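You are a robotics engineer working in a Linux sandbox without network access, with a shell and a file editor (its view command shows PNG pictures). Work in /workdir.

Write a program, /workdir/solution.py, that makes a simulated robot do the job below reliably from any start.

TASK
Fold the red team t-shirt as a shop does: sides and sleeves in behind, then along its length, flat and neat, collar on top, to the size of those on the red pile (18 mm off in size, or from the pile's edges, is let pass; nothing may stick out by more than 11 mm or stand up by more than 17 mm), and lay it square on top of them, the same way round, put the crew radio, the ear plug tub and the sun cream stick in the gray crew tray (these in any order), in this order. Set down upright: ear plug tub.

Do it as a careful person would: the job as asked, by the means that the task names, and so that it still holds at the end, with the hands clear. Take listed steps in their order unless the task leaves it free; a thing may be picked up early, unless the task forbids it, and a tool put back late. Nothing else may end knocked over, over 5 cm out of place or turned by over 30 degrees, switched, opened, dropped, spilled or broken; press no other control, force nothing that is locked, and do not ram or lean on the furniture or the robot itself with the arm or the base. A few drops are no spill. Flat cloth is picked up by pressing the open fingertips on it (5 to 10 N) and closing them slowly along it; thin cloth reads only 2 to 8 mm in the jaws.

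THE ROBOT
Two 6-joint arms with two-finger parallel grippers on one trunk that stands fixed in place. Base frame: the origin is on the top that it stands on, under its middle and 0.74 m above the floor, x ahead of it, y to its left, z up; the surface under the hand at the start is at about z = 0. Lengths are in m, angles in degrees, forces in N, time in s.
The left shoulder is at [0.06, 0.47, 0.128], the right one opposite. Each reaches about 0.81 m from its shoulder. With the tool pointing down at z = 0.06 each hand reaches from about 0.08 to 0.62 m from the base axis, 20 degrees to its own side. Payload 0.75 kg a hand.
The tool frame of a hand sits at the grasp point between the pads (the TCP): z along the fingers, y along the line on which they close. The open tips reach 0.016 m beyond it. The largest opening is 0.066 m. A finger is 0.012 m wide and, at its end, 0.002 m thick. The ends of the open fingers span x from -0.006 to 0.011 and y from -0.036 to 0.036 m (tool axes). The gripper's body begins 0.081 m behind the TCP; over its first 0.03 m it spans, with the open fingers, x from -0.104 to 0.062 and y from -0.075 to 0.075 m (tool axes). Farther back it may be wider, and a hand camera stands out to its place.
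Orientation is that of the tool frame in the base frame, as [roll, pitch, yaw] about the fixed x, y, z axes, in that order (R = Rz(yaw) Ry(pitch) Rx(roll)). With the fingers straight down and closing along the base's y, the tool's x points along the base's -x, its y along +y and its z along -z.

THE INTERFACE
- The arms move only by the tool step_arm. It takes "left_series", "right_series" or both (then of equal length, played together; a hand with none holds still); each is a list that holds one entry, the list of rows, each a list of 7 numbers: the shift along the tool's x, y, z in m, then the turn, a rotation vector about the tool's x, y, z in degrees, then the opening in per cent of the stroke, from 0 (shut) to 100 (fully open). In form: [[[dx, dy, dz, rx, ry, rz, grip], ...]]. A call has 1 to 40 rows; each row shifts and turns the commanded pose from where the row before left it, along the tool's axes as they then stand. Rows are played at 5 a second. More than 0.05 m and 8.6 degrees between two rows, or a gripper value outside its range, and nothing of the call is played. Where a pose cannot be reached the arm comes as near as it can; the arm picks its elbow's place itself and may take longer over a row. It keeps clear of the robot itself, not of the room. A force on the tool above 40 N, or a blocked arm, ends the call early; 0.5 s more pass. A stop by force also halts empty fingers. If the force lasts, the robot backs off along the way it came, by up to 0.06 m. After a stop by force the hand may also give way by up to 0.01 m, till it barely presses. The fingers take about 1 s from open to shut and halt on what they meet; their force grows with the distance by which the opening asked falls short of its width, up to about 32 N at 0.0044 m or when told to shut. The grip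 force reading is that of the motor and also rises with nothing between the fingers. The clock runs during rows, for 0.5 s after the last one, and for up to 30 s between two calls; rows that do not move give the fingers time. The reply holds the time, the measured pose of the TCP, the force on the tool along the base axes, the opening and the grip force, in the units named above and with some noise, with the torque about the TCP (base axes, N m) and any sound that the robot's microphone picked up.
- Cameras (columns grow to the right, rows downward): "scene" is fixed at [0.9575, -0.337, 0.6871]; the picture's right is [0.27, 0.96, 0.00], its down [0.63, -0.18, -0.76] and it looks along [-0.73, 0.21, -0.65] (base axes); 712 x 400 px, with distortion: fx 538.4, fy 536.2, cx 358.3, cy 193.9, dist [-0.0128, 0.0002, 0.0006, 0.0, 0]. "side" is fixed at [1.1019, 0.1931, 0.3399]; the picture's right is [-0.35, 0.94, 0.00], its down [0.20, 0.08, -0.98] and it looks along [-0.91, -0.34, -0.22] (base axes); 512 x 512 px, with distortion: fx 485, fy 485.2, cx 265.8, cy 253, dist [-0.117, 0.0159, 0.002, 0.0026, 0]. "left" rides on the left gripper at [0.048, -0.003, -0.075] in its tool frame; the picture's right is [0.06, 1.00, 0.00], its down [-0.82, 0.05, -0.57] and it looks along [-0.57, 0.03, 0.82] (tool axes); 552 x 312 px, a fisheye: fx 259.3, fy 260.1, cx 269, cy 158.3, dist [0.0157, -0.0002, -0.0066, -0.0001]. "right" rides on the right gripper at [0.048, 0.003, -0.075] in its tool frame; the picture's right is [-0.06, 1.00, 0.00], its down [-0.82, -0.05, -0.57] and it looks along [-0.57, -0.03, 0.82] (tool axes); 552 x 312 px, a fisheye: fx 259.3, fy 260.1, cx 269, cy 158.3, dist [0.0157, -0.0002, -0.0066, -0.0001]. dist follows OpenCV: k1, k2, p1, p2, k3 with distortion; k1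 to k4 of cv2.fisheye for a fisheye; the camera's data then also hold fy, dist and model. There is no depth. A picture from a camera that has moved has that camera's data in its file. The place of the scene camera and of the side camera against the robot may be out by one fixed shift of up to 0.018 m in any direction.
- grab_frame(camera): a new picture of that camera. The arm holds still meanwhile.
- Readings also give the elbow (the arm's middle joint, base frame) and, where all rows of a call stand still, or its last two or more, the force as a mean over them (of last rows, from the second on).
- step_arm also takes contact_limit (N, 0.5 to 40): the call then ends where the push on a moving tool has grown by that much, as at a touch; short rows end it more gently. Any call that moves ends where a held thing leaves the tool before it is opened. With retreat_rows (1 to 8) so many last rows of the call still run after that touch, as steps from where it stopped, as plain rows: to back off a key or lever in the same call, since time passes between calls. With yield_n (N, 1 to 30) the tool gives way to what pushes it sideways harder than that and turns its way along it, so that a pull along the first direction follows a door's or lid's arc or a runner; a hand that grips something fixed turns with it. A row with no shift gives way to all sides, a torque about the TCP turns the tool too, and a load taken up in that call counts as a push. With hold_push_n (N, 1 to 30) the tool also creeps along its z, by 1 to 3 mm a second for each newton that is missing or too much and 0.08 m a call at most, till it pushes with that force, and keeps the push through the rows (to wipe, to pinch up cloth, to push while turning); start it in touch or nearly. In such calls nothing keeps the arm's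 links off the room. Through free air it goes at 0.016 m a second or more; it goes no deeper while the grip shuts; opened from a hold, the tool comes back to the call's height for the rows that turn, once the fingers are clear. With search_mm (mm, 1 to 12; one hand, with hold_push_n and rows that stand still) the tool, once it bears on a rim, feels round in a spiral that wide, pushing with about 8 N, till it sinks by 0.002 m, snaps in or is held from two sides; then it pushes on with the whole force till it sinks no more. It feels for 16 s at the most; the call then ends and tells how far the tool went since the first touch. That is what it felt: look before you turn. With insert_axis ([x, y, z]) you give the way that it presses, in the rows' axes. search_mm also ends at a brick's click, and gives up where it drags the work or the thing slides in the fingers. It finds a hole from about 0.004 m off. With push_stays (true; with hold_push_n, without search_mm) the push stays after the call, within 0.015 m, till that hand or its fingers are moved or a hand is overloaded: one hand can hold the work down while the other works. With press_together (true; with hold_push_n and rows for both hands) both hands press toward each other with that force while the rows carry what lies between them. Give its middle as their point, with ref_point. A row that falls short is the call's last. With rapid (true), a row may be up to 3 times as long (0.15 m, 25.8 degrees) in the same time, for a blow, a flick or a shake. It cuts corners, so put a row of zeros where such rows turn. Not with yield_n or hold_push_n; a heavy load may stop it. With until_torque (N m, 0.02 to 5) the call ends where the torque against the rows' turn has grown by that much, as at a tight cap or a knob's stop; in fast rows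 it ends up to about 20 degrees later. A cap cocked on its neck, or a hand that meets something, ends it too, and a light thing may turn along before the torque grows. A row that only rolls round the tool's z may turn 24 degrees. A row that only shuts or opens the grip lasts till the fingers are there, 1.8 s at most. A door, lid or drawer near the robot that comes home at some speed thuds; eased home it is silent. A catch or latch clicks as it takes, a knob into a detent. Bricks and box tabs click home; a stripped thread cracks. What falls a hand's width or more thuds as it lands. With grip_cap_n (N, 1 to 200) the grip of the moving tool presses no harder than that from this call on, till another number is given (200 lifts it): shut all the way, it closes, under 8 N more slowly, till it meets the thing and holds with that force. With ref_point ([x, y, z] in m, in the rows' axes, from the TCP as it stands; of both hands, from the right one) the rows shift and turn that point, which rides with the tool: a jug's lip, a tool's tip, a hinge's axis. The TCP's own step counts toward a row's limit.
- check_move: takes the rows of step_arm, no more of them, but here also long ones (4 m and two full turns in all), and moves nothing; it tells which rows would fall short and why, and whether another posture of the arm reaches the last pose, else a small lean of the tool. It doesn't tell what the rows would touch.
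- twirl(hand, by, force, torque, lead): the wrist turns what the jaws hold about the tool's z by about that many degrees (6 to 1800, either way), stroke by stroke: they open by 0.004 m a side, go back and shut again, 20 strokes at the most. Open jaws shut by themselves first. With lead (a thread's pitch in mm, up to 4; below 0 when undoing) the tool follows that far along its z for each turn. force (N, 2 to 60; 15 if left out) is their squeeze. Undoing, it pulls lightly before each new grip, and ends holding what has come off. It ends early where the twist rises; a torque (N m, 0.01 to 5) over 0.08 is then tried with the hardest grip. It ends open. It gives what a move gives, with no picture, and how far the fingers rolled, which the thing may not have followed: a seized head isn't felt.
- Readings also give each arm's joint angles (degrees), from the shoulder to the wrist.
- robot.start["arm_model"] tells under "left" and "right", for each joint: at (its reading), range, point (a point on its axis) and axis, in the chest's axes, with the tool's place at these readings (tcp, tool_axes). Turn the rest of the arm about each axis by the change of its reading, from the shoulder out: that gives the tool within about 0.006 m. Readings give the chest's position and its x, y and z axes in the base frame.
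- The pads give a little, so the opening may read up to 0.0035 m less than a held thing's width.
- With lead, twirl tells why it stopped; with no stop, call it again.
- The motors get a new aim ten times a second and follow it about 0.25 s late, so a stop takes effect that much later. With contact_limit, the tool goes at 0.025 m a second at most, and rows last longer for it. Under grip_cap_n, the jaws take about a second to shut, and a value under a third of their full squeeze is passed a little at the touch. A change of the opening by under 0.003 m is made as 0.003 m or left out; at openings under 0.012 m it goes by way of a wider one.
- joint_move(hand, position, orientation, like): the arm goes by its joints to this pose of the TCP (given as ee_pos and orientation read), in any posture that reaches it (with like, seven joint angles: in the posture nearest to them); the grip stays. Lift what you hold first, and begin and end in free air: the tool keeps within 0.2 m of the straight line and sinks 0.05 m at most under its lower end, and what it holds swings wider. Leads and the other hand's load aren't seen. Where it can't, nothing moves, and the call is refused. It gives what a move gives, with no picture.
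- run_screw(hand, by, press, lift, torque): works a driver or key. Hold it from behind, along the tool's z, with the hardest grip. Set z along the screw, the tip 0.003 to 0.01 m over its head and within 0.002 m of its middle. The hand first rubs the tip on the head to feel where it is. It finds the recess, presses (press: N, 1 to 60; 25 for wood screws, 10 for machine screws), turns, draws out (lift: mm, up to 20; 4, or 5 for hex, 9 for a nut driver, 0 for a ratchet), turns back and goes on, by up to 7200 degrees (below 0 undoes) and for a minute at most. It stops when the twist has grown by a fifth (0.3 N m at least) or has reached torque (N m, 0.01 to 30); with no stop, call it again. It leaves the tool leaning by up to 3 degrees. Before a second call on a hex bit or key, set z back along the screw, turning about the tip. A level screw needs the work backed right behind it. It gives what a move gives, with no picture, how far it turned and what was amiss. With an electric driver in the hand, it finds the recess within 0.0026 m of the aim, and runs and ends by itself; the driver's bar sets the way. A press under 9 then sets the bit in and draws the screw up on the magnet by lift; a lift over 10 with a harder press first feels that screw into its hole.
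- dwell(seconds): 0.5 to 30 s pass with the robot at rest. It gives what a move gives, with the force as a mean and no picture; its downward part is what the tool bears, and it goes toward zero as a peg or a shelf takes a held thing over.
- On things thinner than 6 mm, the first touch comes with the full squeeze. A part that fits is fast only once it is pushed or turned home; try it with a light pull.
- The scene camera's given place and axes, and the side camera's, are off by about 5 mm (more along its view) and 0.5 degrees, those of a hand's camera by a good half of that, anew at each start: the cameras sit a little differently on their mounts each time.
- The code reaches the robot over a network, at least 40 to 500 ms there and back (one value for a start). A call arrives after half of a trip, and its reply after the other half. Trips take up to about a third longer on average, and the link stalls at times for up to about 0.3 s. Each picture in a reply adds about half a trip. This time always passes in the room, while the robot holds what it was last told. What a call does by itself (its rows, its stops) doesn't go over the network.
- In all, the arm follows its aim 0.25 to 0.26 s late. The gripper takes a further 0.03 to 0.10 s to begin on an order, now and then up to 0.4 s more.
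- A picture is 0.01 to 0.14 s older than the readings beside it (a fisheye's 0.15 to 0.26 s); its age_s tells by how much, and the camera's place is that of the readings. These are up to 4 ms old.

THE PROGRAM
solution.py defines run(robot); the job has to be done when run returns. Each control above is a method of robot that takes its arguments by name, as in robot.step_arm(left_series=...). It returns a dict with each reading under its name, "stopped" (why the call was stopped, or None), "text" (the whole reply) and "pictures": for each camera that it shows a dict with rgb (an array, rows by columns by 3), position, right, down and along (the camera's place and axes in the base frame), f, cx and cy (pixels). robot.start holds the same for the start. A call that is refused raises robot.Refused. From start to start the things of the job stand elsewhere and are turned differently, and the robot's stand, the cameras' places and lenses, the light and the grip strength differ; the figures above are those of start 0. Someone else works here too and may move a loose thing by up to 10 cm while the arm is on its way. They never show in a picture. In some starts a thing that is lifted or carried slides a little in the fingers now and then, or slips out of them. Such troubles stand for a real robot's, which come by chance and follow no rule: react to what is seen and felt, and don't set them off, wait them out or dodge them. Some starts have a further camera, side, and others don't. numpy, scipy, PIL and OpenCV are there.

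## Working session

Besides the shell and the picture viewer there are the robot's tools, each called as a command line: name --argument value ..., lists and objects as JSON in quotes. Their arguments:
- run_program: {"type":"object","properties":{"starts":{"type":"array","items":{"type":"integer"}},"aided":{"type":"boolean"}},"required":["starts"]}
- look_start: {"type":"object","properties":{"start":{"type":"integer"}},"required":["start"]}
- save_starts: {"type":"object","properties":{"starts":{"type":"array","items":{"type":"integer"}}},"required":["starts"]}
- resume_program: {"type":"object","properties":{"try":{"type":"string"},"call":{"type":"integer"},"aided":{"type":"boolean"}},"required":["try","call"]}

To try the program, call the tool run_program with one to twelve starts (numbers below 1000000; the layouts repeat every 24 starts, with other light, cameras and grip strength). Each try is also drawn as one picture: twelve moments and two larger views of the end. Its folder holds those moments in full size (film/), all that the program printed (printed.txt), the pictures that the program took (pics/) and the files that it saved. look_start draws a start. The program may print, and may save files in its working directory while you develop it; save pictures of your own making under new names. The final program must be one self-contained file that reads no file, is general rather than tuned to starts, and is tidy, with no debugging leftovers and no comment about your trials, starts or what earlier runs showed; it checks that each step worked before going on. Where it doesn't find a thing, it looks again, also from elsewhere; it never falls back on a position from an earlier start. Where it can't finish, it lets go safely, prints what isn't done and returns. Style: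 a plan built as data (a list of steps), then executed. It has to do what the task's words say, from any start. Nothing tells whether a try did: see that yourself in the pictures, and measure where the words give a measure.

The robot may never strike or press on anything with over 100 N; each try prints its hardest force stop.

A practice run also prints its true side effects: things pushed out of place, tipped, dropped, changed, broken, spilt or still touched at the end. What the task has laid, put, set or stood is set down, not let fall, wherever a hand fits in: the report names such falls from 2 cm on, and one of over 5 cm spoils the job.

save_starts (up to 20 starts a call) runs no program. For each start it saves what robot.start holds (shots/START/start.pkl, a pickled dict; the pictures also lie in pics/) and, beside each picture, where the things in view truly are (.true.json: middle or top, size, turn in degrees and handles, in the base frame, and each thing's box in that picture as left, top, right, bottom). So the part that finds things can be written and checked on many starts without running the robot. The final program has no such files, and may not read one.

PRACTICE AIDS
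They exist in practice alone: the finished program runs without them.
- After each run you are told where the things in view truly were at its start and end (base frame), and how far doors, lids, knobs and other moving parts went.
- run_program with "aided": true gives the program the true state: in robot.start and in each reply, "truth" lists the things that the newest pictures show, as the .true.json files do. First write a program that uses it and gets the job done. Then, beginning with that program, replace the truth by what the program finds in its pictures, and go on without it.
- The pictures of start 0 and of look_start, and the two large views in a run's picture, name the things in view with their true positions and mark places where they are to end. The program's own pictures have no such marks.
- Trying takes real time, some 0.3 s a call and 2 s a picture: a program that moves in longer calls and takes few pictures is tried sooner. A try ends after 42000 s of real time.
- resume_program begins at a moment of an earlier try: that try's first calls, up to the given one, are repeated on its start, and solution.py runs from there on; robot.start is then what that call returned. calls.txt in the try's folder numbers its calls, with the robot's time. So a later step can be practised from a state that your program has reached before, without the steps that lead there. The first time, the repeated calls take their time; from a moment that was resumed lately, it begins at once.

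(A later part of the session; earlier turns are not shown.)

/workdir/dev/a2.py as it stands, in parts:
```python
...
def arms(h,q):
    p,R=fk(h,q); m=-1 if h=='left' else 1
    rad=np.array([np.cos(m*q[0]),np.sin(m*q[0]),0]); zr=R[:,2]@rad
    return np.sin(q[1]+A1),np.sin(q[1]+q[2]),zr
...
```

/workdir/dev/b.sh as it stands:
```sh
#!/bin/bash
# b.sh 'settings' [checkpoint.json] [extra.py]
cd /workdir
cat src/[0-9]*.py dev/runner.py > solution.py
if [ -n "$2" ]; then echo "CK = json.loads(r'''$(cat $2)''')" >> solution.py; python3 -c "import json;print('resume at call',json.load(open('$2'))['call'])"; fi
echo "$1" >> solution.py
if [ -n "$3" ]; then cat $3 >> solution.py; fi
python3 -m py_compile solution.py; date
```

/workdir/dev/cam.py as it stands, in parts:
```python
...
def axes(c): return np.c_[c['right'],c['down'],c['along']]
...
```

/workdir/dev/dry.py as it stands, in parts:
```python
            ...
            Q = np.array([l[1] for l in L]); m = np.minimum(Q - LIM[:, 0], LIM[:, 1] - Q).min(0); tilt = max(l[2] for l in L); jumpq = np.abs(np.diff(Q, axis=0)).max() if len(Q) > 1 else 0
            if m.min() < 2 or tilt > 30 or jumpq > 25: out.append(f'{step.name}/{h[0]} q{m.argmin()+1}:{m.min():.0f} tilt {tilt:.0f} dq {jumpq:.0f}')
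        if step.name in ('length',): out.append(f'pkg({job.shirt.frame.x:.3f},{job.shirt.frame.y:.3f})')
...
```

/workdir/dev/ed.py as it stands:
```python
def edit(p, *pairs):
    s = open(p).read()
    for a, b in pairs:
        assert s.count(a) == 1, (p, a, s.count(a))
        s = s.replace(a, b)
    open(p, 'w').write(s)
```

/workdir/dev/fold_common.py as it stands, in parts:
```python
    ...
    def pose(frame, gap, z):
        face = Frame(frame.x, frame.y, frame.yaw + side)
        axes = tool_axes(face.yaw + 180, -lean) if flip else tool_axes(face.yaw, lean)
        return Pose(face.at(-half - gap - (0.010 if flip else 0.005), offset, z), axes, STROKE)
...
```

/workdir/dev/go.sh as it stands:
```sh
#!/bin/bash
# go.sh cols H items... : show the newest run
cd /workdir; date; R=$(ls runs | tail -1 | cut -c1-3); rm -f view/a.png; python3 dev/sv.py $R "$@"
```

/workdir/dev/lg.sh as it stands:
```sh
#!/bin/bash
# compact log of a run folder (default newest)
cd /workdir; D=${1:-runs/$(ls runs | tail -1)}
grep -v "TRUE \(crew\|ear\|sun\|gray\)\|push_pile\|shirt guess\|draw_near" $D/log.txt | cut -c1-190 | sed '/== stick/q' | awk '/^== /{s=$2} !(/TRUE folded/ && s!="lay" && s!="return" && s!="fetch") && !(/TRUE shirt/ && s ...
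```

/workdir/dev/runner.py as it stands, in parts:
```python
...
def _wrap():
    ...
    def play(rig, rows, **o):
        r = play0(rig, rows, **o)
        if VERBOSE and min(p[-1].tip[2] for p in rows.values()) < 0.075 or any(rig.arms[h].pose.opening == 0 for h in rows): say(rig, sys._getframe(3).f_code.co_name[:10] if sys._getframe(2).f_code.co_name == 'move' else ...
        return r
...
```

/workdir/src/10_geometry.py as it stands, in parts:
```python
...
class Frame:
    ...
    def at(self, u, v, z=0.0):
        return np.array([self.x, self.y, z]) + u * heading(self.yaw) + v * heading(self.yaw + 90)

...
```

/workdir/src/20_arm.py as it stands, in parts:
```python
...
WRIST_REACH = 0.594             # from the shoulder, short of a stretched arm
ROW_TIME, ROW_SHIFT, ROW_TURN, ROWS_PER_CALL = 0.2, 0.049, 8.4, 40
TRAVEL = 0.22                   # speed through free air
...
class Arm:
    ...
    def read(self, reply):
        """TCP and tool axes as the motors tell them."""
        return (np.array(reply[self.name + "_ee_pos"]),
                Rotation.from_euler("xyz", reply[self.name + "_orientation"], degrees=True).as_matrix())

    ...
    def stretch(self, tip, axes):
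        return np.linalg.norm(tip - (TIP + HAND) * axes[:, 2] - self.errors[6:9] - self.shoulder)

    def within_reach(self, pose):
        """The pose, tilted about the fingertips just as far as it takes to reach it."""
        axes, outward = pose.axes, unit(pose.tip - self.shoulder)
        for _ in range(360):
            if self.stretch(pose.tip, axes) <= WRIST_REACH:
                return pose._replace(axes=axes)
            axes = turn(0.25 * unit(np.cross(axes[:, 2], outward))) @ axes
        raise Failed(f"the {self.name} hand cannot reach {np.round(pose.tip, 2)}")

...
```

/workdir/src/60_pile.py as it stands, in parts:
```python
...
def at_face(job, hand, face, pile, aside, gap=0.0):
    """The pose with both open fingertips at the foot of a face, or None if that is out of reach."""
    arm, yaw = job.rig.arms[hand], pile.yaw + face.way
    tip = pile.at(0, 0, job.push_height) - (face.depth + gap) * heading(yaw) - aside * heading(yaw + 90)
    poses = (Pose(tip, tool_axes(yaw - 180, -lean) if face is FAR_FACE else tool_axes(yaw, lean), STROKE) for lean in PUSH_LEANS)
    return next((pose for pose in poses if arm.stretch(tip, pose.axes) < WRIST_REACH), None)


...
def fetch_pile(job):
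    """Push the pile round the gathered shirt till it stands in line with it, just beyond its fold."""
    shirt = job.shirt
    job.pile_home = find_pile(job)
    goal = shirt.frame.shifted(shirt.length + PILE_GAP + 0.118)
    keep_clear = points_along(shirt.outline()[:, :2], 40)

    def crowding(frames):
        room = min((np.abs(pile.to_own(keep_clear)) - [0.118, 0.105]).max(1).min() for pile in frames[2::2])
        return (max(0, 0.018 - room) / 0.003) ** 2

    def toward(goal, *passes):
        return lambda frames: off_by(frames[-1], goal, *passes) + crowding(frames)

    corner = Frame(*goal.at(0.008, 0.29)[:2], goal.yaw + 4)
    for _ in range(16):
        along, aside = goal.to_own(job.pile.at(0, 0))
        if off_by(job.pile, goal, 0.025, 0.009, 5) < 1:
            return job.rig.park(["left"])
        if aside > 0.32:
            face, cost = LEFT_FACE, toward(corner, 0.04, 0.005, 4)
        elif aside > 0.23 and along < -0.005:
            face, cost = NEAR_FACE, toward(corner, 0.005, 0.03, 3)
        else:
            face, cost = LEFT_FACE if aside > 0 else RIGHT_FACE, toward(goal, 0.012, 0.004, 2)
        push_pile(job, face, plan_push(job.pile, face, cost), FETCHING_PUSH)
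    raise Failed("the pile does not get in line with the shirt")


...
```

```bash
cd /workdir && python3 - <<'E'
exec(open('/workdir/dev/ed.py').read())
edit('src/20_arm.py', ('''    def within_reach(self, pose):''', '''    def reaches(self, pose):
        """Whether a pose near the table is within the arm's stretch and clear of its base."""
        body = pose.tip - 0.1 * pose.axes[:, 2] - self.shoulder
        return self.stretch(pose.tip, pose.axes) < WRIST_REACH and np.hypot(*body[:2]) > BASE_CLEARANCE

    def within_reach(self, pose):'''),
('ROW_TIME, ROW_SHIFT', 'BASE_CLEARANCE = 0.18           # of the gripper\'s body from the shoulder\'s axis\nROW_TIME, ROW_SHIFT'))
edit('src/60_pile.py', ('return next((pose for pose in poses if arm.stretch(tip, pose.axes) < WRIST_REACH), None)', 'return next(filter(arm.reaches, poses), None)'),
('goal.at(0.008, 0.29)', 'goal.at(0.008, 0.265)'), ('aside > 0.32', 'aside > 0.285'), ('aside > 0.23 and', 'aside > 0.22 and'))
edit('dev/dry.py', ("if m.min() < 2 or", "base = min(np.hypot(*(l[3].tip - .1 * l[3].axes[:, 2] - job.rig.arms[h].shoulder)[:2]) + 10 * max(0, l[3].tip[2] - .07) for l in L)\n            if base < .185: out.append(f'{step.name}/{h[0]} base {base:.3f}')\n            if m.min() < 2 or"))
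edit('dev/runner.py', ("sys._getframe(2).f_code.co_name[:10], list(rows))", "sys._getframe(1).f_code.co_name[:10], list(rows))"))
E
python3 dev/dry.py | grep -v return; dev/b.sh "STOP='tray'; SIDES=('lay',)" runs/052_start128/ck_length.json
```

```text
0 x0 0.077 y 0.10 pile(0.330,0.530,27) pkg(0.087,0.045); 
    fetch(0.33,0.53,27)(0.39,0.43,25)(0.43,0.31,7)(0.48,0.32,4)(0.48,0.20,2)(0.48,0.08,1)(0.48,0.05,0); 
1 x0 0.077 y 0.05 pile(0.359,0.490,1) pkg(0.087,0.045); 
    fetch(0.36,0.49,1)(0.38,0.37,12)(0.40,0.30,5)(0.48,0.31,4)(0.48,0.19,2)(0.48,0.07,0)(0.48,0.05,0); 
2 x0 0.077 y 0.00 pile(0.406,0.400,-1) pkg(0.087,0.030); 
    fetch(0.41,0.40,-1)(0.42,0.29,5)(0.48,0.30,4)(0.48,0.18,2)(0.48,0.06,0)(0.48,0.03,0); 
3 x0 0.077 y 0.10 pile(0.400,0.480,5) pkg(0.087,0.045); 
    fetch(0.40,0.48,5)(0.42,0.36,9)(0.43,0.31,4)(0.48,0.31,4)(0.48,0.19,2)(0.48,0.07,0)(0.48,0.05,0); 
4 x0 0.077 y 0.05 pile(0.397,0.485,-12) pkg(0.087,0.045); 
    fetch(0.40,0.48,-12)(0.40,0.37,5)(0.41,0.30,4)(0.48,0.31,4)(0.48,0.19,2)(0.48,0.07,0)(0.48,0.05,0); 
5 x0 0.077 y 0.05 pile(0.386,0.475,4) pkg(0.087,0.045); 
    fetch(0.39,0.47,4)(0.41,0.36,10)(0.42,0.31,5)(0.48,0.31,4)(0.48,0.19,2)(0.48,0.07,0)(0.48,0.05,0); 
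6 x0 0.077 y 0.05 pile(0.322,0.493,27) pkg(0.087,0.045); 
    fetch(0.32,0.49,27)(0.38,0.39,21)(0.40,0.30,5)(0.48,0.31,4)(0.48,0.19,2)(0.48,0.07,0)(0.48,0.05,0); 
7 x0 0.127 y 0.05 pile(0.450,0.500,5) pkg(0.080,0.045); 
    fetch(0.45,0.50,5)(0.46,0.38,6)(0.47,0.31,4)(0.47,0.19,4)(0.47,0.07,1)(0.47,0.05,0); 
8 x0 0.077 y 0.05 pile(0.359,0.476,-20) pkg(0.087,0.045); 
    fetch(0.36,0.48,-20)(0.34,0.36,-1)(0.34,0.30,5)(0.46,0.31,4)(0.48,0.31,4)(0.48,0.19,2)(0.48,0.07,0)(0.48,0.05,0); 
9 x0 0.127 y 0.10 pile(0.370,0.530,-18) pkg(0.080,0.045); 
    fetch(0.37,0.53,-18)(0.36,0.41,2)(0.38,0.30,5)(0.48,0.31,4)(0.48,0.19,2)(0.47,0.07,0)(0.47,0.05,0); 
10 x0 0.077 y 0.05 pile(0.397,0.475,18) pkg(0.087,0.045); 
    fetch(0.40,0.47,18)(0.44,0.36,12)(0.45,0.31,5)(0.48,0.31,4)(0.48,0.19,2)(0.48,0.07,0)(0.48,0.05,0); 
11 x0 0.077 y 0.10 pile(0.400,0.500,5) pkg(0.087,0.045); 
    fetch(0.40,0.50,5)(0.42,0.38,10)(0.44,0.31,4)(0.48,0.31,4)(0.48,0.19,2)(0.48,0.07,0)(0.48,0.05,0); 
12 x0 0.077 y 0.05 pile(0.402,0.454,-2) pkg(0.087,0.045); 
    fetch(0.40,0.45,-2)(0.42,0.33,6)(0.42,0.31,4)(0.48,0.31,4)(0.48,0.19,2)(0.48,0.07,0)(0.48,0.05,0); 
13 x0 0.127 y 0.05 pile(0.477,0.426,-3) pkg(0.080,0.045); 
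    fetch(0.48,0.43,-3)(0.47,0.31,4)(0.47,0.19,3)(0.47,0.07,1)(0.47,0.05,0); 
14 x0 0.077 y 0.00 pile(0.350,0.420,5) pkg(0.087,0.030); 
    fetch(0.35,0.42,5)(0.38,0.30,8)(0.48,0.30,4)(0.48,0.18,2)(0.48,0.06,1)(0.48,0.03,0); 
15 x0 0.127 y 0.05 pile(0.414,0.472,5) pkg(0.080,0.045); 
    fetch(0.41,0.47,5)(0.43,0.35,7)(0.44,0.31,4)(0.48,0.31,4)(0.48,0.19,2)(0.47,0.07,0)(0.47,0.05,0); 
16 x0 0.077 y 0.05 pile(0.380,0.485,-17) pkg(0.087,0.045); 
    fetch(0.38,0.48,-17)(0.37,0.37,2)(0.38,0.30,4)(0.48,0.31,4)(0.48,0.19,2)(0.48,0.07,0)(0.48,0.05,0); 
17 x0 0.077 y 0.05 pile(0.350,0.502,19) pkg(0.087,0.045); 
    fetch(0.35,0.50,19)(0.40,0.39,19)(0.42,0.31,5)(0.48,0.31,4)(0.48,0.19,2)(0.48,0.07,0)(0.48,0.05,0); 
18 x0 0.077 y 0.00 pile(0.405,0.422,-13) pkg(0.087,0.030); 
    fetch(0.41,0.42,-13)(0.41,0.30,4)(0.48,0.30,4)(0.48,0.18,2)(0.48,0.06,1)(0.48,0.03,0); 
19 x0 0.127 y 0.05 pile(0.381,0.474,7) pkg(0.080,0.045); 
    fetch(0.38,0.47,7)(0.41,0.36,10)(0.42,0.31,5)(0.48,0.31,4)(0.48,0.19,2)(0.47,0.07,0)(0.47,0.05,0); 
20 x0 0.077 y 0.10 pile(0.329,0.533,24) pkg(0.087,0.045); 
    fetch(0.33,0.53,24)(0.39,0.43,25)(0.43,0.32,7)(0.48,0.32,4)(0.48,0.20,2)(0.48,0.08,1)(0.48,0.05,0); 
21 x0 0.077 y 0.05 pile(0.360,0.520,5) pkg(0.087,0.045); 
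    fetch(0.36,0.52,5)(0.39,0.40,15)(0.42,0.31,5)(0.48,0.31,4)(0.48,0.19,2)(0.48,0.07,0)(0.48,0.05,0); 
22 x0 0.127 y 0.05 pile(0.382,0.471,13) pkg(0.080,0.045); 
    fetch(0.38,0.47,13)(0.42,0.36,11)(0.43,0.31,5)(0.48,0.31,4)(0.48,0.19,2)(0.47,0.07,0)(0.47,0.05,0); 
23 x0 0.127 y 0.10 pile(0.429,0.519,15) pkg(0.080,0.045); 
    fetch(0.43,0.52,15)(0.45,0.40,11)(0.47,0.31,4)(0.47,0.19,4)(0.47,0.07,1)(0.47,0.05,0); 
resume at call 92
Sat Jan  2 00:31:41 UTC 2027
```

resume_program --try "052_start128" --call 92 --aided true

```text
start 128: the program ran to its end; ended at 569 s after 218 calls; force stops 0; side effects: none; picture: runs/054_start128/film.png
truly, at the start (base frame, m): red team t-shirt middle [0.321, 0.05, 0.002], its own corners (two of the hem, then the upper outer ends) [[0.581, -0.132, 0.002], [0.581, 0.232, 0.003], [0.194, 0.324, 0.003], [0.194, -0.224, 0.003]], the middle of its top edge [0.097, 0.05, 0.002], 100% lying open; crew radio middle [0.502, -0.259, 0.015], turned 82.0 degrees; gray crew tray top [0.335, -0.35, 0.004], turned 90.0 degrees; ear plug tub middle [0.541, -0.353, 0.023], turned 69.0 degrees; sun cream stick middle [0.482, -0.428, 0.035], turned 88.0 degrees; folded team t-shirt middle [0.359, 0.476, 0.031], turned 70.0 degrees; folded team t-shirt middle [0.36, 0.47, 0.01], turned 67.0 degrees; gray crew tray middle [0.335, -0.35, 0.015], turned 90.0 degrees
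truly, at the end (base frame, m): red team t-shirt middle [0.357, 0.485, 0.051], its own corners (two of the hem, then the upper outer ends) [[0.225, 0.479, 0.052], [0.266, 0.569, 0.051], [0.296, 0.456, 0.054], [0.342, 0.531, 0.05]], the middle of its top edge [0.243, 0.52, 0.05], 30% lying open; crew radio middle [0.319, -0.316, 0.019], turned 91.0 degrees; gray crew tray top [0.335, -0.35, 0.004], turned 90.0 degrees; ear plug tub middle [0.375, -0.395, 0.027], turned 57.0 degrees; sun cream stick middle [0.288, -0.399, 0.039], turned 99.0 degrees; folded team t-shirt middle [0.346, 0.486, 0.031], turned 72.0 degrees; folded team t-shirt middle [0.347, 0.486, 0.01], turned 69.0 degrees; gray crew tray middle [0.335, -0.35, 0.015], turned 90.0 degrees
== end t=568 real=1270 call=310
```

```bash
cd /workdir && dev/lg.sh; B=0.2,0.7,-0.2,0.3 CR=0.09 dev/go.sh 3 330 lay:-2,-1,-4,-6,-5 return:-3
```

```text
== fetch t=149 real=467 call=92
   pile guess (355,474,-20.9) fit (354,473,-20.9) misfit 0.9 seen 0.95 [view 0]
   pile guess (341,355,-0.7) fit (342,353,0.5) misfit 0.6 seen 0.92 [view 1]
   pile guess (348,297,3.6) fit (352,288,4.3) misfit 0.6 seen 0.89 [view 2]
   pile guess (472,296,2.9) fit (470,294,2.0) misfit 0.7 seen 0.92 [view 3]
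   pile guess (486,295,2.6) fit (486,294,0.4) misfit 0.9 seen 0.94 [view 4]
   pile guess (482,186,0.4) fit (493,182,2.2) misfit 1.7 seen 0.82 [view 5]
   pile guess (481,75,-1.0) fit (493,68,0.8) misfit 2.2 seen 0.79 [view 6]
   pile guess (486,36,-1.3) fit (490,26,-0.5) misfit 2.2 seen 0.82 [view 7]
   TRUE folded team t-shirt [497, 29, 31] 91.0 0
   TRUE folded team t-shirt [498, 34, 10] 90.0 0
== lay t=238 real=558 call=132
   shirt fit   (90,42,-1.4) len 241 skew 1 -1:[107, 109, 102] 1:[106, 112, 101] misfit 1.3 seen 1.00 [view 1]
   match (100,45,-1.4) 0.73
   pinch #140 t=247.1 l [320, 115, 27] e[1, -2, -2] F[1, 0, 2] w40.0 | r [314, -46, 33] e[-1, 0, 4] F[2, 1, 3] w39.8
   work_cloth #141 t=251.4 l [318, 115, 16] e[-1, -2, 1] F[0, -2, -4] w6.2 | r [315, -45, 19] e[0, 0, 4] F[1, 2, -4] w5.2
   work_cloth #142 t=256.3 l [590, 104, 62] e[-3, -5, 2] F[1, -2, 3] w6.2 | r [585, -55, 63] e[-6, 3, 3] F[-14, -7, 1] w5.2
   shirt fit   (356,30,0.4) len 246 skew 3 -1:[110, 111, 92] 1:[115, 100, 98] misfit 1.7 seen 0.83 [view 6]
   TRUE shirt corners [[618, 135, 51], [397, 143, 42], [384, -75, 45], [614, -75, 58]] own [[386, -20, 52], [394, 78, 51], [460, -17, 54], [478, 69, 50]] neck [388, 25, 50] top 0.07
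== return t=293 real=747 call=166
   shirt fit   (344,196,-3.4) len 247 skew -1 -1:[114, 104, 92] 1:[111, 109, 89] misfit 0.6 seen 0.74 [view 0]
   shirt fit   (348,213,-3.6) len 245 skew 2 -1:[113, 106, 98] 1:[112, 107, 98] misfit 0.7 seen 0.77 [view 1]
   shirt fit   (347,252,-6.4) len 245 skew -2 -1:[111, 103, 94] 1:[107, 109, 91] misfit 0.8 seen 0.76 [view 2]
   shirt fit   (314,411,8.8) len 245 skew 2 -1:[110, 105, 100] 1:[109, 107, 99] misfit 0.8 seen 0.81 [view 3]
   shirt fit   (206,462,-9.1) len 247 skew 2 -1:[111, 103, 101] 1:[110, 106, 99] misfit 0.6 seen 0.85 [view 4]
   shirt fit   (216,520,-15.8) len 247 skew 3 -1:[110, 105, 100] 1:[110, 106, 100] misfit 0.5 seen 0.89 [view 5]
   shirt fit   (214,510,-16.7) len 247 skew 5 -1:[110, 105, 97] 1:[110, 105, 97] misfit 0.5 seen 0.76 [view 6]
   shirt fit   (218,525,-18.9) len 247 skew 3 -1:[110, 104, 101] 1:[109, 107, 100] misfit 0.4 seen 0.88 [view 7]
   TRUE shirt corners [[290, 629, 40], [206, 427, 45], [421, 350, 58], [497, 547, 51]] own [[225, 479, 52], [266, 569, 51], [296, 456, 54], [342, 531, 50]] neck [243, 520, 50] top 0.07
   TRUE folded team t-shirt [346, 486, 31] 72.0 0
   TRUE folded team t-shirt [347, 486, 10] 69.0 0
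== stick t=411 real=1129 call=213
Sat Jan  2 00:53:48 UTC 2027
```

View /workdir/view/a.png

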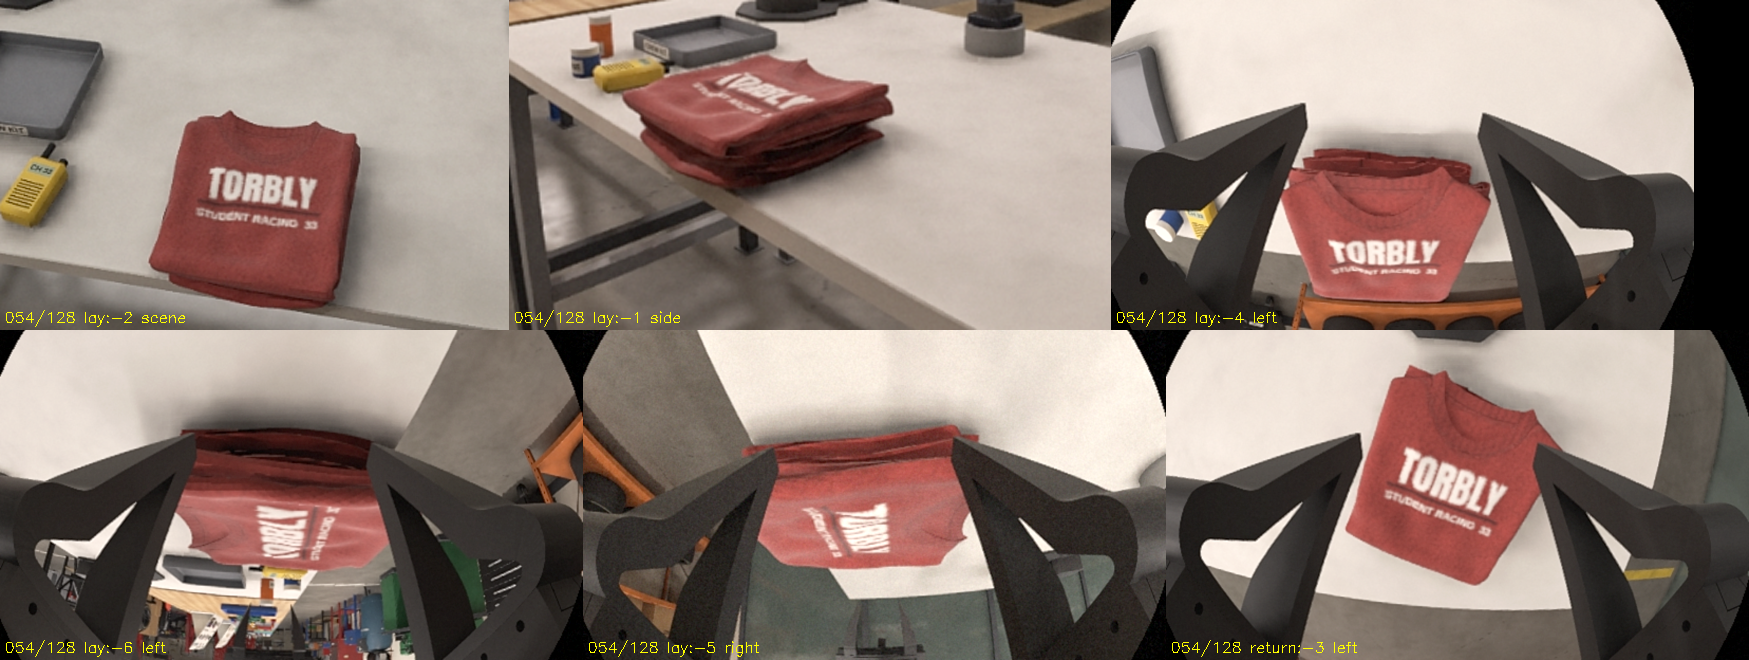

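```bash
cd /workdir && sed -n '/== return/,$p' runs/054_start128/log.txt | grep -v "TRUE \(crew\|ear\|sun\|gray\)" | cut -c1-150 | head -150
```

```text
== return t=293 real=747 call=166
   push_pile #168 t=298.2 r [508, -93, 44] e[0, -1, 5] F[1, 2, 2] w65.5
   push_pile #169 t=303.3 r [487, 91, 17] e[9, -6, 8] F[3, 0, 5] w65.5
   shirt guess (334,196,-0.5) len 246 skew 3 -1:[110, 111, 92] 1:[115, 100, 98]
   shirt fit   (344,196,-3.4) len 247 skew -1 -1:[114, 104, 92] 1:[111, 109, 89] misfit 0.6 seen 0.74 [view 0]
   push_pile #175 t=316.7 r [482, 70, 41] e[-2, 1, 2] F[-2, -2, 2] w65.5
   push_pile #176 t=318.8 r [485, 103, 14] e[3, -1, 5] F[-9, -9, 4] w65.8
   shirt guess (343,211,-3.4) len 246 skew 3 -1:[110, 111, 92] 1:[115, 100, 98]
   shirt fit   (348,213,-3.6) len 245 skew 2 -1:[113, 106, 98] 1:[112, 107, 98] misfit 0.7 seen 0.77 [view 1]
   push_pile #181 t=331.4 l [468, 85, 37] e[1, -1, -2] F[-10, 11, -1] w65.5
   push_pile #182 t=334.9 l [463, 128, 15] e[0, -7, 6] F[12, -14, 4] w65.5
   shirt guess (346,237,-3.6) len 246 skew 3 -1:[110, 111, 92] 1:[115, 100, 98]
   shirt fit   (347,252,-6.4) len 245 skew -2 -1:[111, 103, 94] 1:[107, 109, 91] misfit 0.8 seen 0.76 [view 2]
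   push_pile #186 t=346.4 l [500, 116, 43] e[3, -2, 4] F[1, -1, 3] w65.5
   push_pile #187 t=351.9 l [465, 323, 7] e[1, -5, -2] F[10, -6, -2] w65.5
   shirt guess (289,400,8.1) len 246 skew 3 -1:[110, 111, 92] 1:[115, 100, 98]
   shirt fit   (314,411,8.8) len 245 skew 2 -1:[110, 105, 100] 1:[109, 107, 99] misfit 0.8 seen 0.81 [view 3]
   push_pile #191 t=361.2 l [593, 399, 37] e[1, 1, -2] F[1, -1, 2] w65.5
   push_pile #192 t=364.7 l [450, 367, 6] e[4, 0, -3] F[11, -2, -2] w65.5
   shirt guess (216,485,-14.9) len 246 skew 3 -1:[110, 111, 92] 1:[115, 100, 98]
   shirt fit   (206,462,-9.1) len 247 skew 2 -1:[111, 103, 101] 1:[110, 106, 99] misfit 0.6 seen 0.85 [view 4]
   push_pile #196 t=373.1 l [277, 325, 37] e[3, -2, -2] F[1, -1, 3] w65.5
   push_pile #197 t=376.6 l [274, 392, 7] e[2, -3, -2] F[3, -6, -2] w65.5
   shirt guess (220,514,-17.3) len 246 skew 3 -1:[110, 111, 92] 1:[115, 100, 98]
   shirt fit   (216,520,-15.8) len 247 skew 3 -1:[110, 105, 100] 1:[110, 106, 100] misfit 0.5 seen 0.89 [view 5]
   push_pile #201 t=386.8 l [413, 586, 38] e[3, 0, -1] F[2, 0, 3] w65.5
   push_pile #202 t=390.3 l [407, 559, 8] e[3, 4, -1] F[3, 4, 0] w65.8
   shirt guess (216,517,-17.4) len 246 skew 3 -1:[110, 111, 92] 1:[115, 100, 98]
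   shirt fit   (214,510,-16.7) len 247 skew 5 -1:[110, 105, 97] 1:[110, 105, 97] misfit 0.5 seen 0.76 [view 6]
   push_pile #206 t=400.6 l [267, 366, 37] e[3, 0, -2] F[1, 0, 3] w65.5
   push_pile #207 t=404.1 l [270, 394, 8] e[2, -3, -1] F[4, -5, -2] w65.5
   shirt guess (217,518,-18.0) len 246 skew 3 -1:[110, 111, 92] 1:[115, 100, 98]
   shirt fit   (218,525,-18.9) len 247 skew 3 -1:[110, 104, 101] 1:[109, 107, 100] misfit 0.4 seen 0.88 [view 7]
   TRUE shirt corners [[290, 629, 40], [206, 427, 45], [421, 350, 58], [497, 547, 51]] own [[225, 479, 52], [266, 569, 51], [296, 456, 54], [342, 531,
   TRUE folded team t-shirt [346, 486, 31] 72.0 0
   TRUE folded team t-shirt [347, 486, 10] 69.0 0
== stick t=411 real=1129 call=213
   match (325,-350,-5.0) 0.87
   tray guess (325,-350,-5.0) fit (325,-352,-0.6) misfit 1.0 seen 0.75 [view 0]
   spot sun cream stick (473,-431,0.0) [view 0]
   spot ear plug tub (533,-356,0.0) [view 0]
   spot crew radio (509,-263,-5.6) [view 0]
   spot sun cream stick (472,-429,0.0) [view 1]
   take #219 t=420.1 r [474, -427, 24] e[0, 1, 2] F[2, 1, 4] w65.5
   run #220 t=423.0 r [474, -428, 23] e[0, 1, 1] F[2, 0, 6] w34.8
   set_down #221 t=424.3 r [473, -428, 67] e[-2, 1, -1] F[2, -1, -5] w34.8
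   set_down #222 t=426.9 r [280, -400, 69] e[-1, -1, 1] F[4, 1, -1] w34.8
   set_down #223 t=429.0 r [280, -399, 27] e[-1, -1, 3] F[0, -2, 8] w34.8
   raise_hand #224 t=430.5 r [280, -399, 26] e[-1, 0, 2] F[-1, -1, 3] w52.8
   match (325,-350,5.0) 0.75
   tray guess (325,-350,5.0) fit (324,-352,-0.5) misfit 0.8 seen 0.65 [view 2]
   spot sun cream stick (276,-401,0.0) [view 2]
   spot ear plug tub (532,-356,0.0) [view 2]
   spot crew radio (507,-263,-5.3) [view 2]
== tub t=434 real=1148 call=227
   match (325,-350,5.0) 0.75
   tray guess (325,-350,5.0) fit (325,-352,-0.6) misfit 0.8 seen 0.68 [view 0]
   spot sun cream stick (277,-401,0.0) [view 0]
   spot ear plug tub (533,-355,0.0) [view 0]
   spot crew radio (507,-263,-5.7) [view 0]
   spot ear plug tub None [view 1]
   match (325,-350,5.0) 0.75
   tray guess (325,-350,5.0) fit (323,-352,-0.7) misfit 0.8 seen 0.62 [view 2]
   spot sun cream stick (275,-401,0.0) [view 2]
   spot ear plug tub (452,-371,0.0) [view 2]
   spot crew radio (507,-263,-5.5) [view 2]
   spot ear plug tub (453,-371,0.0) [view 3]
   take #240 t=452.9 r [453, -370, 13] e[-2, 0, 1] F[2, 0, 4] w65.8
   run #241 t=455.8 r [453, -370, 13] e[-2, 0, 1] F[3, 0, 5] w40.6
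   set_down #242 t=457.1 r [453, -371, 59] e[-2, -1, 1] F[0, -1, -5] w40.6
   set_down #243 t=458.8 r [365, -397, 59] e[-2, -1, 1] F[7, 2, 0] w40.6
   set_down #244 t=460.9 r [365, -397, 17] e[-1, -1, 3] F[0, 0, 8] w40.6
   raise_hand #245 t=462.4 r [365, -397, 15] e[-2, -1, 1] F[-2, 0, 2] w58.5
   match (325,-350,5.0) 0.65
   tray guess (325,-350,5.0) fit (324,-352,-0.5) misfit 0.8 seen 0.60 [view 4]
   spot sun cream stick (276,-402,0.0) [view 4]
   spot ear plug tub (365,-397,0.0) [view 4]
   spot crew radio (510,-263,-5.8) [view 4]
   match (320,-350,0.0) 0.26
   tray guess (320,-350,0.0) fit (323,-352,0.0) misfit 0.3 seen 0.27 [view 5]
   spot sun cream stick None [view 5]
   spot ear plug tub (363,-398,0.0) [view 5]
   spot crew radio (507,-264,173.7) [view 5]
   match (320,-345,-5.0) 0.49
   tray guess (320,-345,-5.0) fit (326,-349,0.6) misfit 0.7 seen 0.25 [view 6]
   spot sun cream stick (275,-408,0.0) [view 6]
   spot ear plug tub (364,-402,0.0) [view 6]
   spot crew radio (506,-265,169.0) [view 6]
   match (330,-350,0.0) 0.56
   tray guess (330,-350,0.0) fit (325,-350,0.0) misfit 0.3 seen 0.62 [view 7]
   spot sun cream stick (276,-398,0.0) [view 7]
   spot ear plug tub (364,-394,0.0) [view 7]
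   spot crew radio None [view 7]
== radio t=476 real=1187 call=254
   match (325,-350,5.0) 0.65
   tray guess (325,-350,5.0) fit (324,-352,-0.5) misfit 0.8 seen 0.60 [view 0]
   spot sun cream stick (276,-402,0.0) [view 0]
   spot ear plug tub (365,-397,0.0) [view 0]
   spot crew radio (507,-263,-5.7) [view 0]
   match (320,-350,0.0) 0.25
   tray guess (320,-350,0.0) fit (323,-352,-0.2) misfit 0.4 seen 0.30 [view 1]
   spot sun cream stick None [view 1]
   spot ear plug tub (363,-397,0.0) [view 1]
   spot crew radio (504,-263,173.7) [view 1]
   match (325,-340,5.0) 0.49
   tray guess (325,-340,5.0) fit (325,-346,-0.3) misfit 0.4 seen 0.26 [view 2]
   spot sun cream stick (275,-406,0.0) [view 2]
   spot ear plug tub (365,-400,0.0) [view 2]
   spot crew radio (507,-264,-10.6) [view 2]
   match (330,-350,0.0) 0.56
   tray guess (330,-350,0.0) fit (325,-351,-0.3) misfit 0.4 seen 0.72 [view 3]
   spot sun cream stick (275,-398,0.0) [view 3]
   spot ear plug tub (364,-394,0.0) [view 3]
   spot crew radio None [view 3]
   spot crew radio (507,-263,-8.5) [view 4]
   take #266 t=497.2 r [508, -264, 9] e[-1, 0, 4] F[2, 0, 3] w65.5
   run #267 t=498.8 r [508, -264, 9] e[-1, -1, 4] F[-1, -1, 6] w51.5
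   set_down #268 t=500.1 r [506, -264, 50] e[-3, -1, -1] F[1, 0, -6] w51.5
   set_down #269 t=502.6 r [326, -318, 53] e[-1, 0, 2] F[8, 3, -2] w51.5
   set_down #270 t=504.6 r [326, -318, 13] e[-1, 1, 6] F[-2, 0, 17] w51.5
   raise_hand #271 t=506.1 r [325, -318, 10] e[-2, 0, 3] F[0, 0, 4] w66.0
   match (325,-350,5.0) 0.48
   tray guess (325,-350,5.0) fit (325,-352,-0.4) misfit 0.8 seen 0.56 [view 5]
   spot sun cream stick (277,-401,0.0) [view 5]
   spot ear plug tub (366,-396,0.0) [view 5]
   spot crew radio (324,-317,179.9) [view 5]
   match (320,-350,0.0) 0.23
   tray guess (320,-350,0.0) fit (323,-352,-0.5) misfit 0.3 seen 0.27 [view 6]
   spot sun cream stick None [view 6]
   spot ear plug tub None [view 6]
   spot crew radio (324,-318,1.4) [view 6]
   match (325,-340,5.0) 0.34
   tray guess (325,-340,5.0) fit (327,-350,1.1) misfit 1.1 seen 0.23 [view 7]
   spot sun cream stick (276,-406,0.0) [view 7]
   spot ear plug tub (365,-400,0.0) [view 7]
   spot crew radio (323,-321,0.5) [view 7]
   match (330,-350,0.0) 0.37
   tray guess (330,-350,0.0) fit (325,-351,-0.4) misfit 0.3 seen 0.60 [view 8]
   spot sun cream stick (275,-398,0.0) [view 8]
   spot ear plug tub None [view 8]
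   spot crew radio (324,-314,180.3) [view 8]
   match (325,-355,5.0) 0.39
   tray guess (325,-355,5.0) fit (325,-350,-0.5) misfit 0.5 seen 0.58 [view 9]
   spot sun cream stick (271,-397,0.0) [view 9]
   spot ear plug tub None [view 9]
   spot crew radio (324,-303,158.4) [view 9]
   match (320,-355,0.0) 0.46
   tray guess (320,-355,0.0) fit (324,-353,-0.4) misfit 1.2 seen 0.63 [view 10]
   spot sun cream stick (280,-403,0.0) [view 10]
   spot ear plug tub (368,-399,0.0) [view 10]
```

```bash
cd /workdir; wc -l src/*.py
```

```text
   23 src/00_head.py
   76 src/10_geometry.py
  205 src/20_arm.py
  206 src/30_vision.py
  162 src/40_calibrate.py
  149 src/50_fold.py
  202 src/60_pile.py
  215 src/70_tray.py
   32 src/80_plan.py
   33 src/90_run.py
 1303 total
```

```bash
cd /workdir; cat src/0*.py src/1*.py
```

```text
"""Fold the team t-shirt, lay it on the pile and put the crew's things in the tray."""
import re
from collections import namedtuple
from dataclasses import astuple, dataclass, field, replace
from itertools import takewhile

import cv2
import numpy as np
from scipy import ndimage, optimize
from scipy.spatial.transform import Rotation

HANDS = ("left", "right")
UP = np.array([0.0, 0.0, 1.0])


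class Failed(Exception):
    """A step did not work."""


class Moved(Failed):
    """A thing has been moved since it was last seen, so the step has to begin again."""


# ---------------------------------------------------------------- geometry

def turn(vector):
    """Rotation matrix of a rotation vector in degrees."""
    return cv2.Rodrigues(np.radians(np.asarray(vector, float)))[0]


def turn_of(matrix):
    """Rotation vector in degrees of a rotation matrix."""
    return Rotation.from_matrix(matrix).as_rotvec(degrees=True)


def heading(yaw):
    """Level unit vector that points yaw degrees to the left of straight ahead."""
    return np.array([np.cos(np.radians(yaw)), np.sin(np.radians(yaw)), 0.0])


def unit(vector):
    return vector / (np.linalg.norm(vector, axis=-1, keepdims=True) + 1e-12)


def tool_axes(yaw=0.0, lean=0.0, roll=0.0):
    """Fingers down and the camera facing yaw; the tips lean ahead of it and roll to its left."""
    return turn(UP * yaw) @ turn([roll, 0, 0]) @ turn([0, -lean, 0]) @ np.diag([-1.0, 1.0, -1.0])


@dataclass
class Frame:
    """A place and a direction on the table: u runs along yaw, v to its left."""
    x: float
    y: float
    yaw: float

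    def at(self, u, v, z=0.0):
        return np.array([self.x, self.y, z]) + u * heading(self.yaw) + v * heading(self.yaw + 90)

    def shifted(self, u, v=0.0):
        return Frame(*self.at(u, v)[:2], self.yaw)

    def to_table(self, points):
        return np.asarray(points) @ turn(UP * self.yaw)[:2, :2].T + [self.x, self.y]

    def to_own(self, points):
        return (np.asarray(points)[..., :2] - [self.x, self.y]) @ turn(UP * self.yaw)[:2, :2]


def side_distances(points, polygon):
    """The distance from each point to each side of a polygon."""
    sides = np.roll(polygon, -1, 0) - polygon
    offsets = points[:, None] - polygon[None]
    along = np.clip((offsets * sides).sum(-1) / ((sides ** 2).sum(-1) + 1e-12), 0, 1)
    return np.linalg.norm(offsets - along[..., None] * sides, axis=-1)


def points_along(polygon, count=100):
    """Evenly spaced points round a polygon."""
    closed = np.vstack([polygon, polygon[:1]])
    way = np.r_[0, np.cumsum(np.linalg.norm(np.diff(closed, axis=0), axis=1))]
    return np.stack([np.interp(np.arange(count) * way[-1] / count, way, column) for column in closed.T], 1)


def robust_fit(residuals_for, start, spread, scales):
    """Gauss-Newton fit with a Cauchy loss, held to start by a prior of the given spread.

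    residuals_for(x) pairs up the data at x and returns the residual function for these pairs.
    """
    x, spread = np.array(start, float), np.asarray(spread, float)
    for scale in scales:
        residuals = residuals_for(x)
        r = residuals(x)
        jacobian = np.stack([(residuals(x + step) - r) * 1e3 for step in np.diag(spread * 1e-3)], 1)
        weighted = jacobian.T / (1 + (r / scale) ** 2) / max(scale, 1.0) ** 2
        x -= spread * np.linalg.solve(weighted @ jacobian + np.eye(len(x)), weighted @ r + (x - start) / spread)
    return x, residuals_for(x)(x)
```

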